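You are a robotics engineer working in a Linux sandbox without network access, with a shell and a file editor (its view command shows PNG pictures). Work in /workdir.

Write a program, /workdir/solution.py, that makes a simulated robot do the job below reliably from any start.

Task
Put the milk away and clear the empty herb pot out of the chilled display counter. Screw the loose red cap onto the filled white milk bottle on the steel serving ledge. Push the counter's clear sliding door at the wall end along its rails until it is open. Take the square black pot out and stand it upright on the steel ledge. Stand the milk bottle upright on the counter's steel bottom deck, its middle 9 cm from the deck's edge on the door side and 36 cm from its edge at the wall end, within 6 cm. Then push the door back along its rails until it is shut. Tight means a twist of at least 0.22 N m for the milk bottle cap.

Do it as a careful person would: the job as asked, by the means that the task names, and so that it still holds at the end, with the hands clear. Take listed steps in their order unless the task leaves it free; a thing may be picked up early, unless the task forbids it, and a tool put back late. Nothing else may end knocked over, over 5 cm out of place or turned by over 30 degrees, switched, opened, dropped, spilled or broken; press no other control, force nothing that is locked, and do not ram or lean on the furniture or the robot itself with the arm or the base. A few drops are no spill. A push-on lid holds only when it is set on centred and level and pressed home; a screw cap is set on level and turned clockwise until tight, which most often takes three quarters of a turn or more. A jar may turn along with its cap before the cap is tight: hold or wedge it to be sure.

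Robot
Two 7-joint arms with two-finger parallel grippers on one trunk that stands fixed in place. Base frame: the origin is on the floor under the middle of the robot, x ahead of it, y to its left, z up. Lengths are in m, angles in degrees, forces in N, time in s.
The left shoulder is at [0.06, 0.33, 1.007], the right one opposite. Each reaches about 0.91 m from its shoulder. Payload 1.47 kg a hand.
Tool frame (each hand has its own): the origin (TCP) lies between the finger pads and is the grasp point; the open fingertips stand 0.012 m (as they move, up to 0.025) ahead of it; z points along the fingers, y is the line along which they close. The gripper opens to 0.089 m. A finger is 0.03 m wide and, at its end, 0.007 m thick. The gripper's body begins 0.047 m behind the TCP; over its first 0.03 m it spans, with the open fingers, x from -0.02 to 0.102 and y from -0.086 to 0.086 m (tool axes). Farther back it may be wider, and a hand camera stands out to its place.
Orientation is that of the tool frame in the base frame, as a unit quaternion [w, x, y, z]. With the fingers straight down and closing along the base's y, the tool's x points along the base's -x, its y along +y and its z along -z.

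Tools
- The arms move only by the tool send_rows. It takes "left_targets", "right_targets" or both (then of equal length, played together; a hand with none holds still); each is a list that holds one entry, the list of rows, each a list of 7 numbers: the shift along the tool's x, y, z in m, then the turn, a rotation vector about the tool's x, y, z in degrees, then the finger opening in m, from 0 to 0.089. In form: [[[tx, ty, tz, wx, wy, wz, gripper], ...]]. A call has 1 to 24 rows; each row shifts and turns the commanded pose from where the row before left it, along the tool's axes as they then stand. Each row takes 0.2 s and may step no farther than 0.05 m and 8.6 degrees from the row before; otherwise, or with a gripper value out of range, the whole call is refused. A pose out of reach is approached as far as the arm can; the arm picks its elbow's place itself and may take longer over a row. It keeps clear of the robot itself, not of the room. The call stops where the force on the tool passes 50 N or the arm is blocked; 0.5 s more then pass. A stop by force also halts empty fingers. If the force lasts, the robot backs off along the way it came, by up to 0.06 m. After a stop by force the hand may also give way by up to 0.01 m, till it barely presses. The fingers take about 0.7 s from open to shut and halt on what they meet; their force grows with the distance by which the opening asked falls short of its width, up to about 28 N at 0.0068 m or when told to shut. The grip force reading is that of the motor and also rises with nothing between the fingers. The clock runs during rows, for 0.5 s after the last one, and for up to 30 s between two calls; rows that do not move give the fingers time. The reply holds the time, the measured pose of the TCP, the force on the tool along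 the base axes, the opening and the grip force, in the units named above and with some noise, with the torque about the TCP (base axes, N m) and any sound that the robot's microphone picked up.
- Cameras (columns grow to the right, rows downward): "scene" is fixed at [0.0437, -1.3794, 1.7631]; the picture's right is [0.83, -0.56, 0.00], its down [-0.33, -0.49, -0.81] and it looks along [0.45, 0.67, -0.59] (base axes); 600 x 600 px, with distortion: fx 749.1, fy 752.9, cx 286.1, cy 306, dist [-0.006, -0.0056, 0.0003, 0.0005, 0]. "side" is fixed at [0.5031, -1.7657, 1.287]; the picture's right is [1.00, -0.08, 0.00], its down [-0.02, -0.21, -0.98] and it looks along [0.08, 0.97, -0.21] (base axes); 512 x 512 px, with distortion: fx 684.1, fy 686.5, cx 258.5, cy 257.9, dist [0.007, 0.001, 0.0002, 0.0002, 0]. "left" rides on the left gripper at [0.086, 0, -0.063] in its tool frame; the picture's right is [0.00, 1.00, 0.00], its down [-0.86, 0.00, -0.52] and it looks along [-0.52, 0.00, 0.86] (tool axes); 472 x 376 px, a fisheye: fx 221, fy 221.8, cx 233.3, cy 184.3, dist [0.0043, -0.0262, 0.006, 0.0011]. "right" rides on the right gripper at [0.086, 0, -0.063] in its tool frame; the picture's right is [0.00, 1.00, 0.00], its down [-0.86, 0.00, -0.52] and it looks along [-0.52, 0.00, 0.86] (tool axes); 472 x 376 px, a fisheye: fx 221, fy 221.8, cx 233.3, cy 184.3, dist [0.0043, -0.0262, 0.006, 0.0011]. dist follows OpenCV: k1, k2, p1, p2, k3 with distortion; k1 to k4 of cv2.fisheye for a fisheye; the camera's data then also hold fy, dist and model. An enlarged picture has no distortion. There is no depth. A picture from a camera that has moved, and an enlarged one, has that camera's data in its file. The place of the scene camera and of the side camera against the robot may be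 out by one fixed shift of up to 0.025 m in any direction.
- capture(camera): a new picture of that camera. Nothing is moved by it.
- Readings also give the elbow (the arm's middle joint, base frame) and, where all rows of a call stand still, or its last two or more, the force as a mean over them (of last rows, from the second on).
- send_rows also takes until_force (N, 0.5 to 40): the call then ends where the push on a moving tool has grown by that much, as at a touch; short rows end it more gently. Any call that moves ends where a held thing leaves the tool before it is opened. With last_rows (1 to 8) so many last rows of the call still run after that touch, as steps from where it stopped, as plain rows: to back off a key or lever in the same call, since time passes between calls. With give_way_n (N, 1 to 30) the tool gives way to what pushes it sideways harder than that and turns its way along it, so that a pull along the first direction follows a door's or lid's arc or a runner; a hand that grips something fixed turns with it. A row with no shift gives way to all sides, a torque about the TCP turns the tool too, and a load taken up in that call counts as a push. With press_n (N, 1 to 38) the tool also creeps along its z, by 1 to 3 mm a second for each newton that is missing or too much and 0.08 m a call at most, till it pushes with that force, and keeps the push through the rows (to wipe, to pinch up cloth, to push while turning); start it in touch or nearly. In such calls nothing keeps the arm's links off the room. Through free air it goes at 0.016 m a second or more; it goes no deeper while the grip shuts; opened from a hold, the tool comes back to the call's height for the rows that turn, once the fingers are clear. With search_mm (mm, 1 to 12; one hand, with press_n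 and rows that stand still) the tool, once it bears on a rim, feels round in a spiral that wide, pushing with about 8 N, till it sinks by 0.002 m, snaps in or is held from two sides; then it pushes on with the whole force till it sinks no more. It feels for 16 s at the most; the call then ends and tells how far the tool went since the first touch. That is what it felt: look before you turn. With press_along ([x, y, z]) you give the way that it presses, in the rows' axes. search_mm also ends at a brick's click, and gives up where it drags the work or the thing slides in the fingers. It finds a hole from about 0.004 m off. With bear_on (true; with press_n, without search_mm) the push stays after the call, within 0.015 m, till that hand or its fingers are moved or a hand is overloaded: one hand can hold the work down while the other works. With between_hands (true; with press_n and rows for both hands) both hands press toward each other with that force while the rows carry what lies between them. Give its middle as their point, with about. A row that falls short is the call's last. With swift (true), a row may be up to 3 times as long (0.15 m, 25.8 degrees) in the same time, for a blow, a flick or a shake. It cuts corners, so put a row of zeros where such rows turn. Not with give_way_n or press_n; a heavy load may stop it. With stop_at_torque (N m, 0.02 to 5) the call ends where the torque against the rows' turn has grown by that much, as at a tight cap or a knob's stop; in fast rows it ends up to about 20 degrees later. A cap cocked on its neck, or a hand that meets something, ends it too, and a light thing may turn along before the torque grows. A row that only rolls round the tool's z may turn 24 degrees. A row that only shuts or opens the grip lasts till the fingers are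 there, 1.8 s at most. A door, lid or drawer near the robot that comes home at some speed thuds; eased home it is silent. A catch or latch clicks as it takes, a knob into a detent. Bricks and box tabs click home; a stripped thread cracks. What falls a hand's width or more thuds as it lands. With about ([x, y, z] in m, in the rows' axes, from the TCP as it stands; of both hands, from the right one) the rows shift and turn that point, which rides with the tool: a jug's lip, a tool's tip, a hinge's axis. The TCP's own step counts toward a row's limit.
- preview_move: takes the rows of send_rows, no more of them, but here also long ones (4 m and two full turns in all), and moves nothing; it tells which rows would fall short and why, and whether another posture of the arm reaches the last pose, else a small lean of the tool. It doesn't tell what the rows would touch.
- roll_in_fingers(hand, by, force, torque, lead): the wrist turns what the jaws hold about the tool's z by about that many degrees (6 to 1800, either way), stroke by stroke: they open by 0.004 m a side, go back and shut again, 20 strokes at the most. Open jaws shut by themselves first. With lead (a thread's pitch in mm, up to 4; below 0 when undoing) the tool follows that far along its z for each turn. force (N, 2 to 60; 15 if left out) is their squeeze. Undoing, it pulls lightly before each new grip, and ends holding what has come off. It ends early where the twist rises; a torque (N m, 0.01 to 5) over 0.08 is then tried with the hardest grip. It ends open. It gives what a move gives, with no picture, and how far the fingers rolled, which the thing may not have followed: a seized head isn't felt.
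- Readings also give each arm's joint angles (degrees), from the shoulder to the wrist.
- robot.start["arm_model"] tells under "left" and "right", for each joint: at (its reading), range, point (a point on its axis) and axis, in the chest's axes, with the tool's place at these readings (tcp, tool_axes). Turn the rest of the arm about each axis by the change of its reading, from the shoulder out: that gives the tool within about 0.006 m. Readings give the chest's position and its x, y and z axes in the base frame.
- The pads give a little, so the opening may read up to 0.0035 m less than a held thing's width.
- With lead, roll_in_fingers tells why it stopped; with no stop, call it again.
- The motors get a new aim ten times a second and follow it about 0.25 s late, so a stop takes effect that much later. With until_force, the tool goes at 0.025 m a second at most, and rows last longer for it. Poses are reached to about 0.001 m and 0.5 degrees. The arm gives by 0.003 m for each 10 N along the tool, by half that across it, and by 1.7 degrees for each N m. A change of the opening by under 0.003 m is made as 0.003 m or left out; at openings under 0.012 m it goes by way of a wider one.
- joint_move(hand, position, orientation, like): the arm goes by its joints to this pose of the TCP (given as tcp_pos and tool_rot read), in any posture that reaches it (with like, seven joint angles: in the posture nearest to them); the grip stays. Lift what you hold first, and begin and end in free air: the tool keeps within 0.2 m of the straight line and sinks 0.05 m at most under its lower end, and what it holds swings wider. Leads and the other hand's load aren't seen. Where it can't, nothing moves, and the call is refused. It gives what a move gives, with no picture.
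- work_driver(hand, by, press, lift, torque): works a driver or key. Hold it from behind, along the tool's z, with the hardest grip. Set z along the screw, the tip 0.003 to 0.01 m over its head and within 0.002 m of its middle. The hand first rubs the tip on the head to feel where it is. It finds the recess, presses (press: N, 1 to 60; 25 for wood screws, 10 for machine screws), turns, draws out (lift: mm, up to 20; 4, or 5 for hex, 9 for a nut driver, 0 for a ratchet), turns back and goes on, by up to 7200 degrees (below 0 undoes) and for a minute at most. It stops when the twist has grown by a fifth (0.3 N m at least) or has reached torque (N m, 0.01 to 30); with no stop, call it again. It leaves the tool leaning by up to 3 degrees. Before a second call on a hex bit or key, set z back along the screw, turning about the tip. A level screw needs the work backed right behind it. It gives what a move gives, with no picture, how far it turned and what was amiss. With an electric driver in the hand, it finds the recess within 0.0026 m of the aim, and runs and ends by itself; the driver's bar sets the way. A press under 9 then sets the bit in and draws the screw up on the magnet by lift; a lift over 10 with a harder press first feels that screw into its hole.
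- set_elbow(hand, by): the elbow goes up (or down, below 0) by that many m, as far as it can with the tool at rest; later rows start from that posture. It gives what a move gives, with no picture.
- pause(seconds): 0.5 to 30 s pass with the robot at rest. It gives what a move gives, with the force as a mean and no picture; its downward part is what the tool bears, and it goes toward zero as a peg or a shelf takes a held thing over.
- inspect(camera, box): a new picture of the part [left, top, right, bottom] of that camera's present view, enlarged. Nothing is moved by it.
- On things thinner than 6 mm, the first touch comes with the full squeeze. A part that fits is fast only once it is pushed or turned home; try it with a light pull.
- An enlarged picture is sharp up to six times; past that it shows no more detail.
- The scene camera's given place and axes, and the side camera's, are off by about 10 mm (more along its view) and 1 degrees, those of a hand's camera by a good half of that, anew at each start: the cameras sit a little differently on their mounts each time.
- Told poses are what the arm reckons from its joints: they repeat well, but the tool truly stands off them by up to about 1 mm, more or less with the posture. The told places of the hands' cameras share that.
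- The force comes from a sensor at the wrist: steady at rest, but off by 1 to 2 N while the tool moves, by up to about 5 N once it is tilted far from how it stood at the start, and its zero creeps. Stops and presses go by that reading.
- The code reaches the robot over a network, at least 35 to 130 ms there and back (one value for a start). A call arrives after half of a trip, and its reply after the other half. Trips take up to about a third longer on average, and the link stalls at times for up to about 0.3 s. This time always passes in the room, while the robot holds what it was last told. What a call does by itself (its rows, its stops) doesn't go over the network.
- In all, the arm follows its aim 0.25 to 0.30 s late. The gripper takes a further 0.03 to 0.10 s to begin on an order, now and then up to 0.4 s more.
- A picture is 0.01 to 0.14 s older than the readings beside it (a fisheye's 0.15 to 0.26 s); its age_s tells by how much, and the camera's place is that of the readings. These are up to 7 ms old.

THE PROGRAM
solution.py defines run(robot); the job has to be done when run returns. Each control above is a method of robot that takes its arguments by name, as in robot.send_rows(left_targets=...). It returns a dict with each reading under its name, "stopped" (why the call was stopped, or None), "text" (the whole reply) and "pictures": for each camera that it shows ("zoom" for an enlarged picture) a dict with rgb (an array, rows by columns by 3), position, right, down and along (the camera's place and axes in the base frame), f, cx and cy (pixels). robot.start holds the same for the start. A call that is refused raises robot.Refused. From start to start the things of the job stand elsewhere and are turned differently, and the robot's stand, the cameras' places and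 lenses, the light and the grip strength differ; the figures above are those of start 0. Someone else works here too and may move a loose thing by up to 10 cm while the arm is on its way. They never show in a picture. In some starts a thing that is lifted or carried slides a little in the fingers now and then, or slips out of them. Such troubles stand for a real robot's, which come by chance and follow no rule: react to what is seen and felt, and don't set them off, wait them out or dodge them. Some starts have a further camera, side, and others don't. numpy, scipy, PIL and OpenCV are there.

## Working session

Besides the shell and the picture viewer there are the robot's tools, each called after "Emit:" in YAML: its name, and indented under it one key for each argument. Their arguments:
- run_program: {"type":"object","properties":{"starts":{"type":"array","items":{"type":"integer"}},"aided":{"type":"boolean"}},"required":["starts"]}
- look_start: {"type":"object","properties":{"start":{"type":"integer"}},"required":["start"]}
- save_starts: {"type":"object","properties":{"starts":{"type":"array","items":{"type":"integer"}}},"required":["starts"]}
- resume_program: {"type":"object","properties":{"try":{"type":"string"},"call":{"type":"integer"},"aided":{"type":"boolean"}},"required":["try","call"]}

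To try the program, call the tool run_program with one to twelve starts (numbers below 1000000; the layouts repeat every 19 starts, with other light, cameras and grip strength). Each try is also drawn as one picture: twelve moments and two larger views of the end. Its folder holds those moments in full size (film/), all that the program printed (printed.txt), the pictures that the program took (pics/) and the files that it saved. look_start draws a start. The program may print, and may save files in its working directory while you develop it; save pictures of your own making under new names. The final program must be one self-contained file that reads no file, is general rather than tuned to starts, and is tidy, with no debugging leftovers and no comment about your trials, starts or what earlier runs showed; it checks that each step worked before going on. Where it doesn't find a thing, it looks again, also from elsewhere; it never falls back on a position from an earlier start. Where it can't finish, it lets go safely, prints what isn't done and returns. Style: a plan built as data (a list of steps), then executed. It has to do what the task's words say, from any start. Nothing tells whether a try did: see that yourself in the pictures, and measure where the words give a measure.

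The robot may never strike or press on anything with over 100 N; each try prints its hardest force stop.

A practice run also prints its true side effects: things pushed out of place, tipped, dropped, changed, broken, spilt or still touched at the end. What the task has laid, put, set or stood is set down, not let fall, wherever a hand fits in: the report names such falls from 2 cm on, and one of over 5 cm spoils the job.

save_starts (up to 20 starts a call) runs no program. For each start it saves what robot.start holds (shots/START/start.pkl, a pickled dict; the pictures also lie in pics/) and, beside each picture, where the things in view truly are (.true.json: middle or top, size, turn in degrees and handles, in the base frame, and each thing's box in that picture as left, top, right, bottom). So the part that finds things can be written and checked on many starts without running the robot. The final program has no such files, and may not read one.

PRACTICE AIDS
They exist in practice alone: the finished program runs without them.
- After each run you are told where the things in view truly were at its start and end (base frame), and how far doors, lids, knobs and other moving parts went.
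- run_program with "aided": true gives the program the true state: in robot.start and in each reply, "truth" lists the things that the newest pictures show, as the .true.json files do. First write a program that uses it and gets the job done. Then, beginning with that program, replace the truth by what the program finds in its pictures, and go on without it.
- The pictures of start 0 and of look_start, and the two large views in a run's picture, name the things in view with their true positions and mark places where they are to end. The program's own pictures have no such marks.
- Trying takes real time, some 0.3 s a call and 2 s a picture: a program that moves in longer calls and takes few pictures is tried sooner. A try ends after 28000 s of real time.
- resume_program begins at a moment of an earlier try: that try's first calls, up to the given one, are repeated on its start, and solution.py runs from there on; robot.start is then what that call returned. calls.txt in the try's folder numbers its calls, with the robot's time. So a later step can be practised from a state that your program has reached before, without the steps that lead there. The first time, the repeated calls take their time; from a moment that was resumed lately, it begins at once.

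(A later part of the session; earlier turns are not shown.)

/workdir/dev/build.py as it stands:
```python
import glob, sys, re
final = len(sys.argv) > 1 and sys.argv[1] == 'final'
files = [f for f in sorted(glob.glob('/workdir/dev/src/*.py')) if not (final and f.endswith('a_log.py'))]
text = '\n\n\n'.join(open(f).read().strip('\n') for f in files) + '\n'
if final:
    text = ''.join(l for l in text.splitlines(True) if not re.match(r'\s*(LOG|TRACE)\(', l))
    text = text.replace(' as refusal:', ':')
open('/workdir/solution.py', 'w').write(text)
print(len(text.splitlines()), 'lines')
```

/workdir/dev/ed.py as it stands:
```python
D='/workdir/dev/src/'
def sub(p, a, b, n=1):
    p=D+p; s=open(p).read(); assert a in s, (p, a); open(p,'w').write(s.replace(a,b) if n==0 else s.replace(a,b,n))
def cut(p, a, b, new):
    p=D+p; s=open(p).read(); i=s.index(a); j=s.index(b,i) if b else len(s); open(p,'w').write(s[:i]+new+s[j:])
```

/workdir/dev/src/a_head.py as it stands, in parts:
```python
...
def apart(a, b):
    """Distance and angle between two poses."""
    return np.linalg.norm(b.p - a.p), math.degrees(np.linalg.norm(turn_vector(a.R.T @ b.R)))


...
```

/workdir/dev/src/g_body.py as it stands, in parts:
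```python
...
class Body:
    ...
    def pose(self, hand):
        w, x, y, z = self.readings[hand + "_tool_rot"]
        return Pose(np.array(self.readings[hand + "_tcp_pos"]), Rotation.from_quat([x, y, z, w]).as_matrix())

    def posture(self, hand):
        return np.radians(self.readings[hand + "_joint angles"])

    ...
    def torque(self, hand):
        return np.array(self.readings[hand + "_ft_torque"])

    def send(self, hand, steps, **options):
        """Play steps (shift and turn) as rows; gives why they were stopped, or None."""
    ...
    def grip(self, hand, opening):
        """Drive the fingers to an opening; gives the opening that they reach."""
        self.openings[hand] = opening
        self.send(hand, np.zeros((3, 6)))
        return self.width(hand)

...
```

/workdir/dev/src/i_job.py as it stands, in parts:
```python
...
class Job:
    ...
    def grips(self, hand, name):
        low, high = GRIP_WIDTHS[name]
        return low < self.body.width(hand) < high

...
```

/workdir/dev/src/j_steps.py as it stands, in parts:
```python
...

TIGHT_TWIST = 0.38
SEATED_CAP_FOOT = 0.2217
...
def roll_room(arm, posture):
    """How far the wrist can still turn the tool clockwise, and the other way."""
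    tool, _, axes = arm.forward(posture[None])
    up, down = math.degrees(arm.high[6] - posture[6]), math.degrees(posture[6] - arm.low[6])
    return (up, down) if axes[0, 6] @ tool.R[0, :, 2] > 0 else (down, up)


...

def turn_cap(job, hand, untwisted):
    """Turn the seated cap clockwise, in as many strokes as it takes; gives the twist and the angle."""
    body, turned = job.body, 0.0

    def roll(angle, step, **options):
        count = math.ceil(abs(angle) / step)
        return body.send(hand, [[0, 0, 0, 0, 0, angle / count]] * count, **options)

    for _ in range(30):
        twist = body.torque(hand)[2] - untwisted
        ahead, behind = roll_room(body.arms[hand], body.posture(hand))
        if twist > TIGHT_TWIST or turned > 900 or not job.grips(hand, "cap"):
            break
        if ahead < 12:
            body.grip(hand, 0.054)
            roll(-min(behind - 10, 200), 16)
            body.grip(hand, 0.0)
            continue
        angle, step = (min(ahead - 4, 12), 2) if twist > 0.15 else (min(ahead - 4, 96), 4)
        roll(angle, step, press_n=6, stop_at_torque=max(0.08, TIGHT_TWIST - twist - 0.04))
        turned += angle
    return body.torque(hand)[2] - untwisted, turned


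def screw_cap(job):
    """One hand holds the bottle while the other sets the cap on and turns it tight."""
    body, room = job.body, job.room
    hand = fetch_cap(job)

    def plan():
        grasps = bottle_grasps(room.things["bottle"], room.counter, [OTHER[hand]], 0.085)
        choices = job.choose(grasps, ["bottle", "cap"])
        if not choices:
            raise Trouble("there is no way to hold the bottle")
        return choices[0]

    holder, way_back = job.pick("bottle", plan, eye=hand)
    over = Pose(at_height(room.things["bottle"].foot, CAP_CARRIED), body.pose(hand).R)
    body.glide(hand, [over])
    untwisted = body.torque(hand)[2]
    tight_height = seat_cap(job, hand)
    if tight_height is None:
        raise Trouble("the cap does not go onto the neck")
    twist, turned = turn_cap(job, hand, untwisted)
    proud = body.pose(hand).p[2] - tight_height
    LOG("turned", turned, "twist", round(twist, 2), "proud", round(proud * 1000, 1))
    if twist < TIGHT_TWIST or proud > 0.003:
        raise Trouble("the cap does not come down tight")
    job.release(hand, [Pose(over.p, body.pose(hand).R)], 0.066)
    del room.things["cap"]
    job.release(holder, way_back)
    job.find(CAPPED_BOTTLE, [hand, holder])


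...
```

```bash
cd /workdir; cut -c1-330 runs/007_start0/printed.txt | head -150
```

```text
   # counter [0.475  0.3206 0.    ] 2.71 0.64
Done: find the counter
   # spot cap [1.27]
   # sight left cap 0.97 [ 0.0357 -0.5755  0.71  ] 0 err [-12.1  -2.6]
   # spot bottle [0.68]
   # sight left bottle 0.62 [ 0.0553 -0.3708  0.71  ] 0 err [-10.2  -4.2]
     7.1 r joint n0  p[0.3095, -0.4101, 1.1271] F[-0.6, -0.3, 0.5] T[0.03, -0.07, 0.0] w0.0889 q[54, -59, -34, 122, -30, 109, -155] off-like 0 
     8.7 l joint n0  p[0.4524, -0.1042, 1.0495] F[-0.9, -0.6, -0.3] T[0.03, -0.18, 0.04] w0.0889 q[42, 8, 9, 99, -10, 57, -152] off-like 4 
     9.9 l send_ n2  p[0.4536, -0.1032, 1.0509] F[-0.4, 0.3, -0.5] T[-0.07, -0.1, -0.02] w0.0889 q[42, 8, 9, 100, -10, 56, -153] 
   # sight left cap 0.88 [ 0.0362 -0.5716  0.71  ] 0 err [-11.8   1.4]
   # sight left bottle 0.61 [ 0.0545 -0.3689  0.71  ] 0 err [-11.1  -2.4]
     12.4 l joint n0  p[0.4949, 0.0138, 1.0378] F[0.1, -0.3, -0.4] T[0.02, 0.02, -0.02] w0.0889 q[28, 4, 0, 105, 22, 63, -127] off-like 0 
     13.9 l joint n0  p[0.5379, 0.1069, 1.0829] F[-0.2, 0.9, 0.3] T[-0.04, -0.01, 0.02] w0.0889 q[17, -1, -10, 111, 54, 70, -100] off-like 0 
     15.0 l send_ n2  p[0.5377, 0.1067, 1.0829] F[0.0, 0.7, 0.0] T[-0.06, 0.01, -0.02] w0.0889 q[17, -1, -10, 111, 54, 70, -101] 
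   # sight left cap 0.84 [ 0.052  -0.5875  0.71  ] 0 err [  4.7 -13.8]
   # sight left bottle 0.61 [ 0.0714 -0.374   0.71  ] 0 err [ 6.  -6.6]
     18.2 l joint n0  p[0.484, 0.0338, 0.9777] F[0.4, 0.2, 0.0] T[-0.04, 0.07, -0.03] w0.0889 q[36, 8, -8, 106, 19, 66, -34] off-like 2 
     20.5 l joint n0  p[0.4568, -0.047, 0.9368] F[-0.2, 0.3, -0.6] T[-0.03, -0.06, -0.02] w0.0889 q[56, 18, -7, 101, -16, 64, 33] off-like 2 
     22.9 l joint n0  p[0.383, -0.2503, 0.9202] F[-0.3, 0.0, -0.2] T[-0.01, -0.07, -0.03] w0.0889 q[78, 34, -6, 89, -56, 58, 109] off-like 0 
     23.9 l send_ n2  p[0.3828, -0.2504, 0.9195] F[-0.1, 0.1, -0.1] T[0.0, -0.06, -0.03] w0.0889 q[78, 34, -6, 89, -56, 58, 109] 
   # sight left cap 0.79 [ 0.0567 -0.5681  0.71  ] 0 err [8.5 5.8]
   # sight left bottle 0.43 [ 0.0817 -0.3469  0.7066] 0 err [15.1 21. ]
     27.5 l joint n0  p[0.486, -0.0059, 1.1211] F[-0.5, 0.0, 0.0] T[0.01, -0.09, -0.04] w0.0889 q[66, 3, -11, 100, -48, 76, 21] off-like 4 
     30.1 l joint n0  p[0.4405, 0.255, 1.1769] F[0.2, 0.6, 0.0] T[-0.09, 0.0, -0.02] w0.0889 q[62, -28, -24, 111, -38, 92, -68] off-like 0 
     32.7 l joint n0  p[0.3098, 0.4098, 1.1271] F[0.2, 0.2, -0.1] T[-0.03, 0.04, 0.0] w0.0889 q[54, -58, -33, 122, -30, 109, -156] off-like 0 
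     34.1 r joint n0  p[0.41, -0.2786, 1.1063] F[0.1, 0.2, 0.7] T[-0.03, 0.01, -0.01] w0.0889 q[59, -40, -32, 124, -26, 84, -147] off-like 1 
     35.6 r joint n0  p[0.4652, -0.1375, 1.0498] F[-0.2, -0.3, 0.0] T[0.04, -0.04, 0.01] w0.0889 q[66, -22, -32, 126, -24, 59, -138] off-like 0 
     36.6 r send_ n2  p[0.4651, -0.1374, 1.0511] F[-0.3, -0.3, 0.2] T[0.04, -0.03, 0.01] w0.0889 q[66, -22, -32, 126, -24, 59, -138] 
   # sight right cap 0.87 [ 0.0523 -0.572   0.71  ] 0 err [4.3 1.7]
   # sight right bottle 0.52 [ 0.0702 -0.362   0.71  ] 0 err [4.3 5.3]
     39.8 r joint n0  p[0.5247, -0.2284, 1.083] F[0.6, -0.2, -0.6] T[0.09, 0.05, 0.07] w0.0889 q[63, -21, -62, 121, 35, 61, -92] off-like 1 
     40.8 r send_ n2  p[0.5253, -0.2273, 1.0831] F[0.2, -0.3, -0.5] T[0.09, 0.02, 0.03] w0.0889 q[63, -21, -62, 121, 35, 61, -92] 
   # sight right cap 1.0 [ 0.052  -0.5812  0.71  ] 0 err [ 4.4 -7.5]
   # sight right bottle 0.62 [ 0.0682 -0.3731  0.71  ] 0 err [ 2.8 -5.9]
     43.7 r joint n0  p[0.5005, -0.1512, 0.9686] F[0.2, -0.1, 0.6] T[0.04, 0.03, -0.02] w0.0889 q[67, 0, -38, 118, -20, 62, -83] off-like 0 
     44.7 r send_ n2  p[0.5014, -0.152, 0.9684] F[0.0, -0.1, 0.4] T[0.02, 0.01, -0.01] w0.0889 q[67, 0, -38, 118, -20, 62, -84] 
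   # sight right cap 0.8 [ 0.0535 -0.5765  0.71  ] 0 err [ 5.7 -2.7]
   # sight right bottle 0.46 [ 0.0713 -0.3637  0.71  ] 0 err [5.5 3.7]
   # calibration [0.48 0.28 0.49 0.3  0.29 0.16 0.29 1.05 0.37 0.32 0.29 0.3  0.27 0.36]
   # mounts {'left': ([7.3, 2.7, 2.1], [-0.74, -0.25, -0.07]), 'right': ([-2.2, -1.6, 3.2], [0.43, -0.35, 0.36])} ['err [-0.4 -0.3]', 'err [-0. -1.]']
   # counter [0.4906 0.3232 0.    ] -0.21 0.84
Done: find the cap and the bottle
   # pick cap right heading 140 dip 90 clearance 0.005 cost 3.02 [[49.0, 10.0, -42.0, 116.0, 8.0, 57.0, -137.0], [58.0, 23.0, -36.0, 84.0, 13.0, 77.0, -118.0]]
     53.1 r joint n0  p[0.55, -0.2503, 0.9198] F[-0.1, -0.2, 0.0] T[0.01, -0.01, 0.0] w0.0889 q[49, 10, -42, 115, 8, 57, -137] off-like 0 
     54.8 r send_ n3  p[0.55, -0.2502, 0.9209] F[-0.1, -0.1, 0.1] T[0.0, -0.01, 0.0] w0.0659 q[49, 10, -42, 115, 8, 57, -137] 
     55.8 r send_ n2  p[0.5494, -0.251, 0.9201] F[0.3, 0.0, 0.1] T[0.0, 0.04, 0.0] w0.0659 q[49, 10, -42, 116, 8, 57, -137] 
   # sight right cap 0.82 [ 0.0617 -0.574   0.71  ] 0 err [ 0.2 -1. ]
     59.5 r send_ n14 {'until_force': 4.5} p[0.5495, -0.251, 0.8495] F[0.5, -0.2, 0.1] T[0.02, 0.08, 0.0] w0.0659 q[48, 18, -40, 120, 16, 48, -142] 
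     63.0 r send_ n14 {'until_force': 4.5} p[0.5495, -0.2509, 0.7803] F[0.1, 0.0, 0.0] T[-0.01, 0.01, 0.0] w0.0659 q[44, 27, -36, 122, 25, 39, -148] 
   # sight right cap 0.78 [ 0.0618 -0.5753  0.71  ] 0 err [ 0.3 -2.3]
     65.6 r send_ n9 {'until_force': 4.5} p[0.5496, -0.2523, 0.735] F[0.1, 0.2, -0.1] T[-0.04, 0.01, 0.0] w0.0659 q[40, 32, -30, 121, 29, 33, -151] 
     67.3 r send_ n3  p[0.5504, -0.253, 0.7348] F[0.2, 0.0, 0.5] T[-0.01, 0.02, 0.0] w0.0418 q[40, 32, -30, 121, 29, 33, -151] 
     71.2 r send_ n16  p[0.5502, -0.2527, 1.0099] F[-0.1, 0.1, 0.0] T[-0.02, -0.01, -0.01] w0.0418 q[49, 5, -42, 106, 3, 71, -133] 
     74.2 r send_ n12  p[0.5584, -0.0441, 1.011] F[0.2, 0.1, -0.1] T[-0.02, 0.04, -0.01] w0.0418 q[57, 23, -34, 84, 13, 77, -118] 
   # pick bottle left heading -70 dip 10 clearance 0.036 cost 0.4 [[55.0, 27.0, -54.0, 142.0, 116.0, 91.0, -152.0], [56.0, 47.0, -35.0, 120.0, 140.0, 82.0, -149.0]]
     76.4 l joint n0  p[0.2647, 0.1921, 1.0679] F[-0.4, 0.0, -0.4] T[-0.04, 0.03, 0.03] w0.0889 q[54, -30, -40, 129, 19, 103, -154] off-like 0 
     78.2 l joint n0  p[0.3382, 0.0568, 1.0189] F[-0.2, -0.3, 0.1] T[0.03, 0.03, 0.0] w0.0889 q[52, -1, -44, 135, 67, 97, -153] off-like 2 
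     80.0 l joint n0  p[0.5025, 0.1092, 0.8729] F[-0.4, 0.4, 0.0] T[0.01, -0.01, 0.02] w0.0889 q[52, 26, -51, 142, 115, 89, -153] off-like 2 
     81.1 l send_ n2  p[0.5034, 0.1082, 0.8744] F[-0.3, 0.3, -0.1] T[0.0, -0.01, 0.0] w0.0889 q[52, 25, -51, 142, 115, 89, -153] 
   # sight right bottle 0.61 [ 0.0687 -0.367   0.71  ] 0 err [-0.1 -1. ]
     86.5 l send_ n23 {'until_force': 4.5} p[0.5344, 0.0255, 0.8076] F[0.0, 0.0, 0.4] T[0.08, 0.03, -0.02] w0.0889 q[52, 41, -38, 130, 131, 88, -153] 
   # sight right bottle 0.61 [ 0.0687 -0.3669  0.71  ] 0 err [-0.1 -1. ]
     90.4 l send_ n15 {'until_force': 4.5} p[0.5579, -0.0452, 0.7939] F[-0.7, 0.1, -0.1] T[0.0, -0.02, 0.06] w0.0889 q[53, 46, -32, 120, 138, 81, -150] 
     91.8 l send_ n3  p[0.5573, -0.0441, 0.7938] F[0.0, 0.9, -0.1] T[-0.07, 0.0, -0.02] w0.0760 q[53, 46, -32, 120, 138, 80, -150] 
     92.9 r send_ n2  p[0.5585, -0.0441, 1.0098] F[0.3, -0.3, 0.1] T[0.04, 0.04, 0.0] w0.0418 q[57, 23, -34, 85, 13, 77, -118] 
   # sight right bottle 0.61 [ 0.0678 -0.3681  0.71  ] 0 err [-0.  -1.1]
   # held cap 0.97 [ 1.4 -1.4 24. ]
     95.1 r send_ n6  p[0.5582, -0.0445, 0.9674] F[0.4, -0.2, 0.1] T[0.02, 0.06, 0.0] w0.0418 q[59, 24, -36, 90, 14, 70, -119] 
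     97.8 r send_ n10 {'press_n': 7} p[0.5587, -0.045, 0.9552] F[1.0, -0.6, 6.6] T[-0.32, 0.34, 0.04] w0.0418 q[59, 25, -35, 91, 14, 69, -119] 
   # seat [-2.000e-01 -2.000e-01  2.212e+02]
     103.3 r send_ n24 {'press_n': 6, 'stop_at_torque': np.float64(0.30000000000000004)} p[0.5568, -0.0442, 0.9541] F[-2.3, -1.0, 3.5] T[0.25, 0.43, 0.04] w0.0418 q[67, 27, -46, 92, 21, 70, -28] 
     108.8 r send_ n24 {'press_n': 6, 'stop_at_torque': np.float64(0.30000000000000004)} p[0.558, -0.0425, 0.953] F[-2.5, 0.9, 6.9] T[0.07, 0.01, 0.02] w0.0418 q[76, 33, -60, 92, 30, 72, 63] 
     113.7 r send_ n24 {'press_n': 6, 'stop_at_torque': np.float64(0.32)} p[0.5586, -0.0423, 0.9523] F[-0.3, 0.1, 0.7] T[-0.15, -0.04, -0.22] w0.0418 q[81, 41, -70, 90, 38, 76, 130] stopped in row 19 (right hand): the torque grew by the amount asked; the commanded pose is now the measured one
     115.5 r send_ n9 {'press_n': 6, 'stop_at_torque': np.float64(0.5599999999999999)} p[0.5589, -0.0423, 0.9522] F[0.5, 0.5, 0.1] T[0.01, 0.1, 0.01] w0.0418 q[82, 42, -71, 90, 40, 77, 139] stopped in row 4 (right hand): the torque grew by the amount asked; the commanded pose is now the measured one
     116.6 r send_ n7 {'press_n': 6, 'stop_at_torque': np.float64(0.33)} p[0.5588, -0.042, 0.9522] F[0.2, 0.9, 0.6] T[0.02, 0.11, -0.23] w0.0418 q[81, 42, -71, 90, 40, 77, 140] stopped in row 2 (right hand): the torque grew by the amount asked; the commanded pose is now the measured one
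     117.7 r send_ n6 {'press_n': 6, 'stop_at_torque': np.float64(0.57)} p[0.5586, -0.0412, 0.9522] F[-0.5, 0.8, 1.1] T[-0.04, 0.02, -0.28] w0.0410 q[81, 42, -71, 90, 40, 77, 144] stopped in row 3 (right hand): the torque grew by the amount asked; the commanded pose is now the measured one
     119.0 r send_ n6 {'press_n': 6, 'stop_at_torque': np.float64(0.62)} p[0.559, -0.0407, 0.9519] F[0.6, 1.2, 0.5] T[0.0, 0.06, -0.27] w0.0410 q[82, 42, -72, 90, 40, 77, 148] stopped in row 4 (right hand): the torque grew by the amount asked; the commanded pose is now the measured one
     120.4 r send_ n5 {'press_n': 6, 'stop_at_torque': np.float64(0.61)} p[0.5597, -0.04, 0.952] F[1.9, 0.4, 0.7] T[0.01, 0.12, -0.28] w0.0410 q[81, 43, -72, 89, 41, 78, 152] stopped in row 4 (right hand): the torque grew by the amount asked; the commanded pose is now the measured one
     121.7 r send_ n4 {'press_n': 6, 'stop_at_torque': np.float64(0.62)} p[0.5602, -0.0399, 0.9519] F[1.5, 0.6, 0.9] T[0.0, 0.03, -0.22] w0.0410 q[81, 43, -72, 89, 41, 78, 156] stopped in row 4 (right hand): the torque grew by the amount asked; the commanded pose is now the measured one
     122.9 r send_ n3 {'press_n': 6, 'stop_at_torque': np.float64(0.5599999999999999)} p[0.5602, -0.0397, 0.952] F[1.5, 0.8, 0.6] T[-0.03, 0.09, -0.11] w0.0410 q[81, 43, -72, 89, 41, 78, 158] stopped in row 3 (right hand): the torque grew by the amount asked; the commanded pose is now the measured one
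     124.4 r send_ n3  p[0.5603, -0.0397, 0.952] F[0.4, 0.1, 0.0] T[-0.03, 0.06, -0.01] w0.0540 q[81, 43, -72, 89, 41, 78, 158] 
     127.7 r send_ n13  p[0.5604, -0.0403, 0.9518] F[0.0, -0.1, 0.0] T[0.0, 0.02, -0.01] w0.0540 q[61, 26, -38, 91, 16, 68, -27] 
     129.3 r send_ n3  p[0.56, -0.0394, 0.9526] F[-2.2, 1.1, 2.8] T[-0.01, 0.1, -0.01] w0.0410 q[60, 26, -37, 91, 16, 69, -27] 
     130.4 r send_ n24 {'press_n': 6, 'stop_at_torque': np.float64(0.35000000000000003)} p[0.56, -0.0394, 0.9526] F[-0.8, 0.7, 1.0] T[-0.05, 0.02, -0.16] w0.0410 q[60, 26, -37, 91, 16, 69, -26] stopped in row 2 (right hand): the torque grew by the amount asked; the commanded pose is now the measured one
     131.5 r send_ n24 {'press_n': 6, 'stop_at_torque': np.float64(0.5)} p[0.5599, -0.0384, 0.9526] F[0.5, 0.8, 0.6] T[0.05, 0.09, -0.21] w0.0410 q[60, 26, -37, 91, 16, 69, -24] stopped in row 3 (right hand): the torque grew by the amount asked; the commanded pose is now the measured one
     132.6 r send_ n24 {'press_n': 6, 'stop_at_torque': np.float64(0.5499999999999999)} p[0.5603, -0.0377, 0.9528] F[1.9, 1.0, -0.1] T[0.09, 0.11, -0.28] w0.0418 q[60, 26, -37, 91, 16, 69, -21] stopped in row 3 (right hand): the torque grew by the amount asked; the commanded pose is now the measured one
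     133.8 r send_ n24 {'press_n': 6, 'stop_at_torque': np.float64(0.62)} p[0.5609, -0.0373, 0.9528] F[0.8, 1.1, 0.2] T[0.04, 0.01, -0.24] w0.0418 q[60, 26, -37, 90, 16, 69, -16] stopped in row 3 (right hand): the torque grew by the amount asked; the commanded pose is now the measured one
     135.0 r send_ n24 {'press_n': 6, 'stop_at_torque': np.float64(0.58)} p[0.5616, -0.0374, 0.9525] F[1.3, 0.6, 0.4] T[0.08, 0.05, -0.26] w0.0418 q[60, 26, -37, 90, 16, 69, -13] stopped in row 3 (right hand): the torque grew by the amount asked; the commanded pose is now the measured one
   # turned 907.2 twist -0.26 proud 1.5
Stopped: the cap does not come down tight.
Not done: screw the cap onto the milk bottle; push the door open; stand the herb pot on the ledge; stand the milk on the deck; push the door shut; take the hands clear
     140.3 r send_ n23  p[0.5553, -0.0456, 0.9903] F[0.9, 0.8, -32.6] T[0.38, -0.08, -0.05] w0.0418 q[47, 21, -22, 88, 8, 74, -115] 
     142.6 r send_ n16  p[0.552, -0.1171, 1.018] F[1.2, 2.5, -12.1] T[0.08, -0.01, -0.06] w0.0428 q[43, 12, -23, 95, 6, 74, -122] stopped in row 8 (left hand): the held thing left the tool; the commanded pose is now the measured one
     144.4 r send_ n23 {'until_force': 4.0} p[0.551, -0.1173, 1.0188] F[1.0, 2.1, -12.2] T[0.02, -0.01, -0.03] w0.0425 q[42, 12, -22, 95, 7, 74, -122] stopped in row 5 (right hand): the force on the tool changed by as much as was asked; the commanded pose now lies on the row's line, as far along as the tool got
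     145.9 r send_ n23 {'until_force': 4.0} p[0.551, -0.1166, 1.021] F[0.9, 1.9, -12.4] T[-0.01, 0.01, -0.03] w0.0425 q[43, 12, -22, 95, 6, 74, -122] stopped in row 4 (right hand): the force on the tool changed by as much as was asked; the commanded pose now lies on the row's line, as far along as the tool got
     147.4 r send_ n24 {'until_force': 4.0} p[0.551, -0.116, 1.0224] F[0.9, 1.3, -12.8] T[0.04, 0.09, -0.02] w0.0425 q[42, 12, -22, 94, 6, 75, -121] stopped in row 4 (right hand): the force on the tool changed by as much as was asked; the commanded pose now lies on the row's line, as far along as the tool got
     149.0 r send_ n24 {'until_force': 4.0} p[0.5509, -0.1156, 1.0234] F[1.4, 1.5, -13.7] T[0.01, 0.08, -0.03] w0.0425 q[42, 12, -22, 94, 6, 75, -122] stopped in row 5 (right hand): the force on the tool changed by as much as was asked; the commanded pose now lies on the row's line, as far along as the tool got
     151.1 r send_ n3  p[0.5513, -0.1155, 1.0237] F[0.5, 0.1, 0.3] T[-0.02, 0.06, 0.0] w0.0886 q[42, 12, -22, 94, 6, 75, -121] 
     152.8 r send_ n5  p[0.5514, -0.1164, 1.0932] F[0.1, 0.0, -0.1] T[-0.01, 0.02, 0.0] w0.0886 q[41, 12, -21, 82, 6, 86, -121] 
     154.4 r send_ n5  p[0.5515, -0.1182, 1.1735] F[0.8, 0.1, -0.3] T[-0.01, 0.11, 0.0] w0.0886 q[37, 19, -20, 59, 8, 103, -122] 
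     155.9 l send_ n3  p[0.5561, -0.0677, 0.8175] F[0.0, 1.8, 2.2] T[0.0, -0.02, 0.03] w0.0889 q[51, 48, -34, 112, 126, 86, -147] 
     157.5 l send_ n5  p[0.5447, 0.0044, 0.8276] F[-0.2, -0.5, 0.4] T[0.06, 0.0, 0.01] w0.0889 q[48, 44, -38, 120, 119, 93, -150] 
     159.0 l send_ n4  p[0.5426, 0.0297, 0.882] F[-0.3, -0.1, 0.0] T[0.02, 0.0, 0.02] w0.0889 q[49, 35, -42, 124, 113, 92, -147] 
```

View /workdir/runs/007_start0/film.png

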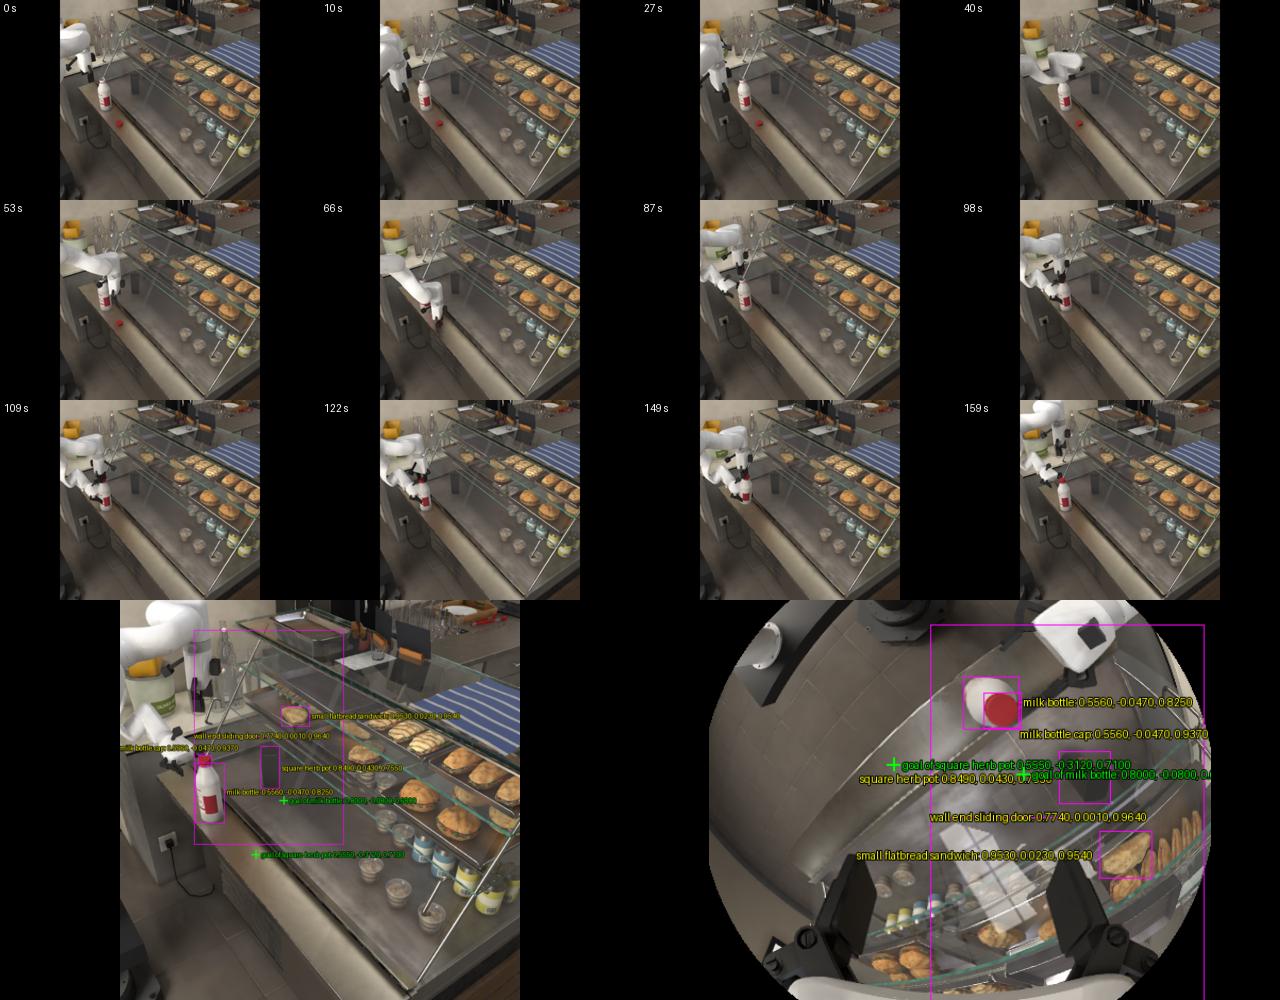

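```bash
cd /workdir; ls runs; grep -n -i "torque\|T\[" runs/004_start0/printed.txt | cut -c1-260 | tail -40; tail -30 runs/004_start0/calls.txt | cut -c1-200; ls dev
```

```text
002_start0
003_start0
004_start0
006_start0
007_start0
86 128.9 s send_rows
87 132.0 s send_rows
88 135.1 s send_rows
89 135.3 s capture
90 136.9 s send_rows
91 138.0 s send_rows
92 139.5 s send_rows
93 139.7 s capture
94 139.8 s inspect
95 141.3 s send_rows
96 141.4 s capture
97 141.5 s inspect
98 143.0 s send_rows
99 143.1 s capture
100 143.3 s inspect
101 145.4 s send_rows
102 145.5 s capture
103 145.6 s inspect
104 147.3 s send_rows
105 147.4 s capture
106 147.6 s inspect
107 149.8 s send_rows
108 149.9 s capture
109 150.1 s inspect
110 152.2 s send_rows
111 152.3 s capture
112 152.4 s inspect
113 157.3 s send_rows
114 157.5 s capture
115 157.6 s inspect
base.py
build.py
cal.py
common.py
e1.py
e2.py
e3.py
ed.py
fake.py
mont.py
src
t1.py
t10.py
t11.py
t12.py
t2.py
t3.py
t4.py
t5.py
t6.py
t7.py
t8.py
t9.py
x0.npy
x0left.npy
```

```bash
cd /workdir; cut -c1-260 runs/004_start0/printed.txt | sed -n 1,200p | grep -v "^ *$" | tail -90 | head -70; grep -n "stop_at\|press_n" dev/e*.py
```

```text
75.9 None [1.6, -0.4, 4.6] [-0.2, -0.04, 0.33] [0.09, 0.03, -0.3] 157.5 []
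77.1 None [1.4, -0.1, 4.0] [-0.18, -0.07, 0.38] [0.11, 0.07, -0.38] 162.8 []
78.4 None [1.5, -1.0, 4.4] [-0.12, 0.08, 0.53] [0.06, -0.05, -0.49] 168.5 []
79.7 None [2.4, -0.2, 4.8] [-0.14, 0.04, 1.02] [0.1, 0.03, -1.01] 173.6 []
t=81.8 right -> [ 0.5585 -0.0416  0.9512] err [0.2 0.3 0.4] 0.2deg F [0.2, 0.0, 0.1] T [-0.01, 0.03, -0.01] w 0.0706 q [173.5, -27.8, -134.0, 91.5, -21.3, 69.6, 173.8] stop None pics []
t=83.5 right -> [ 0.5587 -0.0413  1.0716] err [-1.3 -1.4 -3.3] 1.7deg F [0.2, 0.3, 0.2] T [-0.04, 0.04, -0.01] w 0.0706 q [175.0, -27.0, -130.3, 73.6, -20.5, 88.1, 173.9] stop None pics []
t=85.2 left -> [ 0.5579 -0.0427  0.7901] err [-0.1  0.   0. ] 0.0deg F [-0.4, 0.0, -0.1] T [0.01, -0.03, 0.02] w 0.0889 q [52.5, 42.5, -21.3, 126.2, 164.9, 75.6, -162.8] stop None pics []
t=86.7 left -> [0.4815 0.0493 0.8008] err [ 0.2 -1.3  0.1] 0.1deg F [-0.2, -0.3, 0.0] T [0.01, -0.02, 0.03] w 0.0889 q [50.7, 32.7, -25.7, 148.9, 157.9, 88.9, -167.0] stop None pics []
t=88.5 left -> [0.4815 0.0993 1.0008] err [-0.7  1.9 -0.3] 0.2deg F [-0.4, -0.1, 0.3] T [0.05, 0.01, 0.05] w 0.0889 q [51.1, -18.7, -35.1, 154.6, 135.0, 46.5, -161.1] stop None pics []
t=91.0 right -> [ 0.45 -0.35  1.1 ] err [ 0.2  0.4 -0.1] 0.3deg F [0.0, -0.4, 0.3] T [0.05, 0.01, 0.0] w 0.0706 q [138.9, 20.1, -149.2, 112.1, 10.4, 85.3, 119.3] stop None pics []
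t=96.2 J right -> [ 0.5 -0.4  1.1] got [0.5002, -0.3995, 1.1] q [145.2, 34.7, -167.5, 144.0, 67.3, 43.8, -82.6] like {'like': [151.18212334757587, 34.05226985814507, -172.1352110243459, 144.29084128081942, 64.4072896905483, 41.16234812941869, -81.1560334753269
t=101.1 J left -> [0.6413 0.283  1.008 ] got [0.6414, 0.2824, 1.008] q [22.5, 4.4, -27.0, 138.5, -32.1, -25.5, 23.7] like {'like': [24.558921169015218, 4.69396925383476, -29.86424310049514, 138.24589604634718, -34.315620622354245, -25.98299881049454, 25.857565
t=106.1 left -> [0.7266 0.268  0.958 ] err [-0.3 -0.9 -0.4] 0.5deg F [-0.4, 0.1, 0.1] T [-0.01, -0.04, -0.03] w 0.0497 q [16.5, 25.0, -21.2, 119.8, -34.1, -28.5, 32.2] stop None pics []
t=108.0 left -> [0.7263 0.2671 0.9576] err [ 0.2  1.1 -0.1] 1.3deg F [1.7, 0.5, 0.1] T [-0.74, 0.16, 0.39] w 0.0112 q [16.2, 25.1, -21.0, 119.9, -33.6, -29.0, 32.9] stop None pics []
t=109.3 left -> [0.7266 0.238  0.958 ] err [ 0.   0.5 -0.5] 0.4deg F [2.2, 1.9, 1.2] T [-0.8, 0.62, 0.24] w 0.0119 q [23.1, 25.4, -23.7, 120.4, -26.8, -27.8, 28.8] stop None pics []
[]
t=110.7 left -> [0.7266 0.168  0.958 ] err [-0.5  0.2 -0.7] 0.6deg F [2.7, 1.6, -0.1] T [-0.84, 0.03, 0.45] w 0.0137 q [27.8, 27.2, -21.9, 117.9, -24.0, -27.2, 26.9] stop None pics []
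[]
t=112.6 left -> [0.7266 0.068  0.958 ] err [-0.9  1.  -0.5] 0.5deg F [3.4, 2.0, 1.8] T [-0.89, -0.22, 0.65] w 0.0158 q [25.8, 30.7, -12.4, 109.7, -29.7, -23.6, 28.3] stop None pics []
[]
t=114.1 left -> [ 0.7266 -0.002   0.958 ] err [-1.  -0.1 -0.3] 0.5deg F [4.2, 2.2, 2.4] T [-0.92, -0.14, 0.65] w 0.0173 q [24.1, 34.9, -4.7, 101.6, -32.9, -19.2, 28.9] stop None pics []
[]
t=116.2 left -> [ 0.7256 -0.0021  0.9577] err [-0.1 -0.1  0. ] 0.2deg F [-0.2, 0.3, -0.2] T [-0.02, -0.05, -0.05] w 0.05 q [23.6, 34.9, -4.0, 101.5, -33.3, -18.9, 29.0] stop None pics []
t=117.5 left -> [0.6661 0.0331 0.998 ] err [-3.1 -0.2 -3.2] 2.2deg F [-0.1, 0.8, -0.3] T [-0.05, -0.06, -0.11] w 0.05 q [22.9, 19.2, -4.7, 118.2, -36.5, -19.1, 28.4] stop None pics []
t=119.5 left -> [0.55 0.25 1.05] err [ 0.4 -0.7 -0.2] 0.5deg F [-0.2, 0.2, -0.4] T [-0.01, -0.1, -0.03] w 0.0889 q [21.6, -19.5, -7.9, 155.2, 16.0, -16.9, -15.5] stop None pics []
t=122.9 right -> [ 0.6638 -0.0313  1.018 ] err [-0.5  0.8  0. ] 0.3deg F [0.8, 0.3, 0.0] T [-0.02, 0.07, 0.0] w 0.0504 q [93.4, 41.3, -74.4, 108.6, 111.8, 21.2, -78.1] stop None pics []
t=127.3 right -> [ 0.7266 -0.002   0.958 ] err [-0.9  0.3  0.1] 0.1deg F [1.2, 0.1, -0.1] T [0.0, 0.07, 0.03] w 0.0504 q [78.1, 55.6, -65.1, 93.3, 119.1, 23.8, -76.3] stop None pics []
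t=128.9 right -> [ 0.7257 -0.0017  0.9581] err [ 3.  -4.6  0.1] 1.4deg F [5.0, -2.3, -0.1] T [0.54, 0.63, -0.21] w 0.0151 q [77.6, 55.4, -65.0, 93.2, 119.2, 23.9, -75.5] stop None pics []
t=132.0 right -> [ 0.7266 -0.242   0.958 ] err [0.2 6.  0.2] 0.8deg F [-2.0, 2.5, -4.9] T [0.62, 0.59, -0.26] w 0.0122 q [72.6, 48.9, -73.9, 111.1, 126.0, 30.8, -89.2] stop None pics []
[]
t=135.1 right -> [ 0.7266 -0.292   0.958 ] err [ 0.1 18.9  0.3] 1.9deg F [-1.0, 1.5, 0.5] T [0.65, 0.28, -0.35] w 0.0115 q [69.4, 48.1, -75.4, 113.2, 127.4, 36.7, -92.1] stop stopped in row 12 (right hand): the force on the tool changed by as much as was asked
["stopped in row 12 (right hand): the force on the tool changed by as much as was asked; the commanded pose now lies on the row's line, as far along as the tool got"]
t=136.9 right -> [ 0.7267 -0.2731  0.9583] err [ 0.   0.  -0.1] 1.4deg F [0.7, 0.1, 0.3] T [-0.02, 0.09, -0.01] w 0.05 q [69.6, 48.6, -75.6, 113.2, 127.5, 36.6, -93.0] stop None pics []
t=138.0 right -> [ 0.6587 -0.2872  0.9979] err [ 0.3 -0.2  0. ] 0.2deg F [0.7, -0.1, 0.5] T [0.01, 0.11, 0.02] w 0.05 q [87.2, 37.5, -90.1, 126.4, 121.5, 33.7, -96.3] stop None pics []
t=139.5 right -> [ 0.55 -0.3   1.05] err [-0.2 -0.7 -0.4] 0.3deg F [0.3, 0.3, -0.1] T [-0.01, 0.02, -0.02] w 0.0889 q [112.8, 39.6, -129.0, 145.7, 106.4, 61.3, -105.3] stop None pics []
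t=141.3 left -> [0.55 0.2  1.15] err [-0.4  0.5  0.2] 0.1deg F [-0.2, 0.2, 0.5] T [0.01, 0.02, -0.05] w 0.0889 q [7.7, -11.4, 25.2, 148.1, 44.6, -48.5, -24.3] stop None pics []
t=143.0 left -> [0.55 0.1  1.03] err [ 0.5  0.4 -0.9] 0.0deg F [-0.7, 0.1, -0.4] T [0.01, -0.14, -0.05] w 0.0889 q [19.5, 21.9, 37.5, 115.0, 86.8, -67.8, -53.2] stop None pics []
t=145.4 left -> [0.6  0.2  0.86] err [-0.7  0.   0.8] 0.2deg F [-0.2, 0.0, 0.4] T [0.0, 0.03, -0.01] w 0.0889 q [23.5, 54.7, -3.6, 131.3, 16.5, -94.7, 4.3] stop None pics []
t=147.3 left -> [0.6  0.12 0.86] err [ 0.5  0.8 -0.1] 0.2deg F [0.2, -0.2, 0.2] T [-0.03, -0.01, 0.01] w 0.0889 q [47.0, 66.7, -0.8, 90.5, 77.9, -84.4, -22.1] stop None pics []
t=149.8 left -> [0.45 0.25 1.  ] err [-0.2 -0.6 -0.6] 0.2deg F [-0.3, -0.3, -0.1] T [-0.01, -0.03, -0.01] w 0.0889 q [58.1, 34.1, -12.3, 118.9, 111.4, -87.8, -28.3] stop None pics []
t=152.2 left -> [0.4 0.3 1.2] err [-0.2  0.   0.7] 0.1deg F [-0.7, -0.1, -0.1] T [0.0, -0.07, -0.08] w 0.0889 q [87.6, 21.7, -68.8, 87.2, 141.0, -94.7, -81.3] stop None pics []
t=157.3 left -> [0.6  0.15 1.03] err [0.4 0.6 0. ] 0.4deg F [-0.2, 0.0, -0.2] T [-0.01, -0.04, 0.0] w 0.0889 q [105.8, -61.8, -82.2, 140.5, 19.6, -14.3, -81.1] stop None pics []
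dev/e2.py:30:            o=b.call('send_rows',right_targets=[[[0,0,0,0,0,6,0.0]]*6],press_n=6,stop_at_torque=0.3)
```

```bash
cd /workdir; cut -c1-260 runs/004_start0/printed.txt | grep -v "^ *$" | grep -n "" | sed -n 10,60p | cut -c1-200; sed -n 15,45p dev/e2.py
```

```text
10:t=91.0 right -> [ 0.45 -0.35  1.1 ] err [ 0.2  0.4 -0.1] 0.3deg F [0.0, -0.4, 0.3] T [0.05, 0.01, 0.0] w 0.0706 q [138.9, 20.1, -149.2, 112.1, 10.4, 85.3, 119.3] stop None pics []
11:t=96.2 J right -> [ 0.5 -0.4  1.1] got [0.5002, -0.3995, 1.1] q [145.2, 34.7, -167.5, 144.0, 67.3, 43.8, -82.6] like {'like': [151.18212334757587, 34.05226985814507, -172.1352110243459, 144.2908412
12:t=101.1 J left -> [0.6413 0.283  1.008 ] got [0.6414, 0.2824, 1.008] q [22.5, 4.4, -27.0, 138.5, -32.1, -25.5, 23.7] like {'like': [24.558921169015218, 4.69396925383476, -29.86424310049514, 138.245
13:t=106.1 left -> [0.7266 0.268  0.958 ] err [-0.3 -0.9 -0.4] 0.5deg F [-0.4, 0.1, 0.1] T [-0.01, -0.04, -0.03] w 0.0497 q [16.5, 25.0, -21.2, 119.8, -34.1, -28.5, 32.2] stop None pics []
14:t=108.0 left -> [0.7263 0.2671 0.9576] err [ 0.2  1.1 -0.1] 1.3deg F [1.7, 0.5, 0.1] T [-0.74, 0.16, 0.39] w 0.0112 q [16.2, 25.1, -21.0, 119.9, -33.6, -29.0, 32.9] stop None pics []
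15:t=109.3 left -> [0.7266 0.238  0.958 ] err [ 0.   0.5 -0.5] 0.4deg F [2.2, 1.9, 1.2] T [-0.8, 0.62, 0.24] w 0.0119 q [23.1, 25.4, -23.7, 120.4, -26.8, -27.8, 28.8] stop None pics []
16:[]
17:t=110.7 left -> [0.7266 0.168  0.958 ] err [-0.5  0.2 -0.7] 0.6deg F [2.7, 1.6, -0.1] T [-0.84, 0.03, 0.45] w 0.0137 q [27.8, 27.2, -21.9, 117.9, -24.0, -27.2, 26.9] stop None pics []
18:[]
19:t=112.6 left -> [0.7266 0.068  0.958 ] err [-0.9  1.  -0.5] 0.5deg F [3.4, 2.0, 1.8] T [-0.89, -0.22, 0.65] w 0.0158 q [25.8, 30.7, -12.4, 109.7, -29.7, -23.6, 28.3] stop None pics []
20:[]
21:t=114.1 left -> [ 0.7266 -0.002   0.958 ] err [-1.  -0.1 -0.3] 0.5deg F [4.2, 2.2, 2.4] T [-0.92, -0.14, 0.65] w 0.0173 q [24.1, 34.9, -4.7, 101.6, -32.9, -19.2, 28.9] stop None pics []
22:[]
23:t=116.2 left -> [ 0.7256 -0.0021  0.9577] err [-0.1 -0.1  0. ] 0.2deg F [-0.2, 0.3, -0.2] T [-0.02, -0.05, -0.05] w 0.05 q [23.6, 34.9, -4.0, 101.5, -33.3, -18.9, 29.0] stop None pics []
24:t=117.5 left -> [0.6661 0.0331 0.998 ] err [-3.1 -0.2 -3.2] 2.2deg F [-0.1, 0.8, -0.3] T [-0.05, -0.06, -0.11] w 0.05 q [22.9, 19.2, -4.7, 118.2, -36.5, -19.1, 28.4] stop None pics []
25:t=119.5 left -> [0.55 0.25 1.05] err [ 0.4 -0.7 -0.2] 0.5deg F [-0.2, 0.2, -0.4] T [-0.01, -0.1, -0.03] w 0.0889 q [21.6, -19.5, -7.9, 155.2, 16.0, -16.9, -15.5] stop None pics []
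26:t=122.9 right -> [ 0.6638 -0.0313  1.018 ] err [-0.5  0.8  0. ] 0.3deg F [0.8, 0.3, 0.0] T [-0.02, 0.07, 0.0] w 0.0504 q [93.4, 41.3, -74.4, 108.6, 111.8, 21.2, -78.1] stop None pics []
27:t=127.3 right -> [ 0.7266 -0.002   0.958 ] err [-0.9  0.3  0.1] 0.1deg F [1.2, 0.1, -0.1] T [0.0, 0.07, 0.03] w 0.0504 q [78.1, 55.6, -65.1, 93.3, 119.1, 23.8, -76.3] stop None pics []
28:t=128.9 right -> [ 0.7257 -0.0017  0.9581] err [ 3.  -4.6  0.1] 1.4deg F [5.0, -2.3, -0.1] T [0.54, 0.63, -0.21] w 0.0151 q [77.6, 55.4, -65.0, 93.2, 119.2, 23.9, -75.5] stop None pics []
29:t=132.0 right -> [ 0.7266 -0.242   0.958 ] err [0.2 6.  0.2] 0.8deg F [-2.0, 2.5, -4.9] T [0.62, 0.59, -0.26] w 0.0122 q [72.6, 48.9, -73.9, 111.1, 126.0, 30.8, -89.2] stop None pics []
30:[]
31:t=135.1 right -> [ 0.7266 -0.292   0.958 ] err [ 0.1 18.9  0.3] 1.9deg F [-1.0, 1.5, 0.5] T [0.65, 0.28, -0.35] w 0.0115 q [69.4, 48.1, -75.4, 113.2, 127.4, 36.7, -92.1] stop stopped in row 12 (rig
32:["stopped in row 12 (right hand): the force on the tool changed by as much as was asked; the commanded pose now lies on the row's line, as far along as the tool got"]
33:t=136.9 right -> [ 0.7267 -0.2731  0.9583] err [ 0.   0.  -0.1] 1.4deg F [0.7, 0.1, 0.3] T [-0.02, 0.09, -0.01] w 0.05 q [69.6, 48.6, -75.6, 113.2, 127.5, 36.6, -93.0] stop None pics []
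34:t=138.0 right -> [ 0.6587 -0.2872  0.9979] err [ 0.3 -0.2  0. ] 0.2deg F [0.7, -0.1, 0.5] T [0.01, 0.11, 0.02] w 0.05 q [87.2, 37.5, -90.1, 126.4, 121.5, 33.7, -96.3] stop None pics []
35:t=139.5 right -> [ 0.55 -0.3   1.05] err [-0.2 -0.7 -0.4] 0.3deg F [0.3, 0.3, -0.1] T [-0.01, 0.02, -0.02] w 0.0889 q [112.8, 39.6, -129.0, 145.7, 106.4, 61.3, -105.3] stop None pics []
36:t=141.3 left -> [0.55 0.2  1.15] err [-0.4  0.5  0.2] 0.1deg F [-0.2, 0.2, 0.5] T [0.01, 0.02, -0.05] w 0.0889 q [7.7, -11.4, 25.2, 148.1, 44.6, -48.5, -24.3] stop None pics []
37:t=143.0 left -> [0.55 0.1  1.03] err [ 0.5  0.4 -0.9] 0.0deg F [-0.7, 0.1, -0.4] T [0.01, -0.14, -0.05] w 0.0889 q [19.5, 21.9, 37.5, 115.0, 86.8, -67.8, -53.2] stop None pics []
38:t=145.4 left -> [0.6  0.2  0.86] err [-0.7  0.   0.8] 0.2deg F [-0.2, 0.0, 0.4] T [0.0, 0.03, -0.01] w 0.0889 q [23.5, 54.7, -3.6, 131.3, 16.5, -94.7, 4.3] stop None pics []
39:t=147.3 left -> [0.6  0.12 0.86] err [ 0.5  0.8 -0.1] 0.2deg F [0.2, -0.2, 0.2] T [-0.03, -0.01, 0.01] w 0.0889 q [47.0, 66.7, -0.8, 90.5, 77.9, -84.4, -22.1] stop None pics []
40:t=149.8 left -> [0.45 0.25 1.  ] err [-0.2 -0.6 -0.6] 0.2deg F [-0.3, -0.3, -0.1] T [-0.01, -0.03, -0.01] w 0.0889 q [58.1, 34.1, -12.3, 118.9, 111.4, -87.8, -28.3] stop None pics []
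41:t=152.2 left -> [0.4 0.3 1.2] err [-0.2  0.   0.7] 0.1deg F [-0.7, -0.1, -0.1] T [0.0, -0.07, -0.08] w 0.0889 q [87.6, 21.7, -68.8, 87.2, 141.0, -94.7, -81.3] stop None pics []
42:t=157.3 left -> [0.6  0.15 1.03] err [0.4 0.6 0. ] 0.4deg F [-0.2, 0.0, -0.2] T [-0.01, -0.04, 0.0] w 0.0889 q [105.8, -61.8, -82.2, 140.5, 19.6, -14.3, -81.1] stop None pics []
        R=aim(-50,5); G=np.array([B[0],B[1],0.79]); P=G-0.12*R[:,2]
        q=best_ik(b,'left',P+[0,0,0.15],R); b.jmove('left',P+[0,0,0.15],R,q)
        b.move('right',[0.45,-0.33,1.05],aim(0,90,False))
        b.move('left',P,R); b.shot('left',tag='prehold')
        b.move('left',G,R,step=0.015); b.move('left',grip=0.0,hold=3)
        b.shot('left',tag='hold'); b.shot('side',[130,150,330,390]); 
        R=aim(0,90,False)
        b.move('right',C+[0,0,0.08],R,grip=0.07); b.shot('right',tag='precap')
        b.move('right',[C[0],C[1],0.733],R,step=0.015)
        o=b.move('right',grip=0.0,hold=3); print(o['text'])
        b.move('right',[C[0],C[1],0.98],R); b.shot('right',[156,120,316,280],'held')
        b.move('right',[B[0],B[1],0.975],R); b.shot('right',[156,120,316,280],'over'); b.shot('side',[180,190,280,290])
        o=b.move('right',[B[0],B[1],0.935],R,step=0.004,until_force=3); print(o['text'])
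        b.shot('side',[180,190,280,290])
        for i in range(8):
            o=b.call('send_rows',right_targets=[[[0,0,0,0,0,6,0.0]]*6],press_n=6,stop_at_torque=0.3)
            print(o['time'],o['stopped'],o['right_tcp_pos'],o['right_ft_force'],o['right_ft_torque'],o['left_ft_torque'],o['right_width'],o['right_joint angles'][6], [l for l in o['text'].split('\n') if not l.startswith(('left','right','chest','time'))])
            if o['stopped']: break
        b.shot('side',[180,190,280,290]); b.shot('right',[156,120,316,280],'done')
    finally:
        b.save()
```

```bash
cd /workdir/dev; cat > /tmp/e.py <<'EOF'
import sys; sys.path.insert(0,'/workdir/dev')
from ed import *
cut('j_steps.py','def turn_cap(','def screw_cap(','''def turn_cap(job, hand, untwisted):
    """Turn the seated cap clockwise, in as many strokes as it takes; gives the twist and the angle."""
    body, turned, short_turns = job.body, 0.0, 0

    def roll(angle, step, **options):
        count = math.ceil(abs(angle) / step)
        return body.send(hand, [[0, 0, 0, 0, 0, angle / count]] * count, **options)

    while True:
        twist, before = body.torque(hand)[2] - untwisted, body.pose(hand)
        ahead, behind = roll_room(body.arms[hand], body.posture(hand))
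        if twist > TIGHT_TWIST or turned > 720 or not job.grips(hand, "cap"):
            return twist, turned
        if ahead < 10:
            body.grip(hand, 0.054)
            roll(-min(behind - 10, 200), 16)
            body.grip(hand, 0.0)
            turned += 10
            continue
        # A stop by torque springs back, so the last degrees are turned in short plain moves.
        if short_turns > 0 or twist > 0.12:
            roll(3, 1.5, press_n=5)
            short_turns -= 1
        else:
            short_turns = 5 if roll(min(ahead - 4, 96), 4, press_n=5, stop_at_torque=0.14) else 0
        turned += max(apart(before, body.pose(hand))[1], 2)


''')
sub('j_steps.py','TIGHT_TWIST = 0.38','TIGHT_TWIST = 0.42')
sub('j_steps.py','''    twist, turned = turn_cap(job, hand, untwisted)
''','''    del job.holds[hand].way[1:]
    twist, turned = turn_cap(job, hand, untwisted)
''')
EOF
python /tmp/e.py; python build.py
```

```text
1550 lines
```

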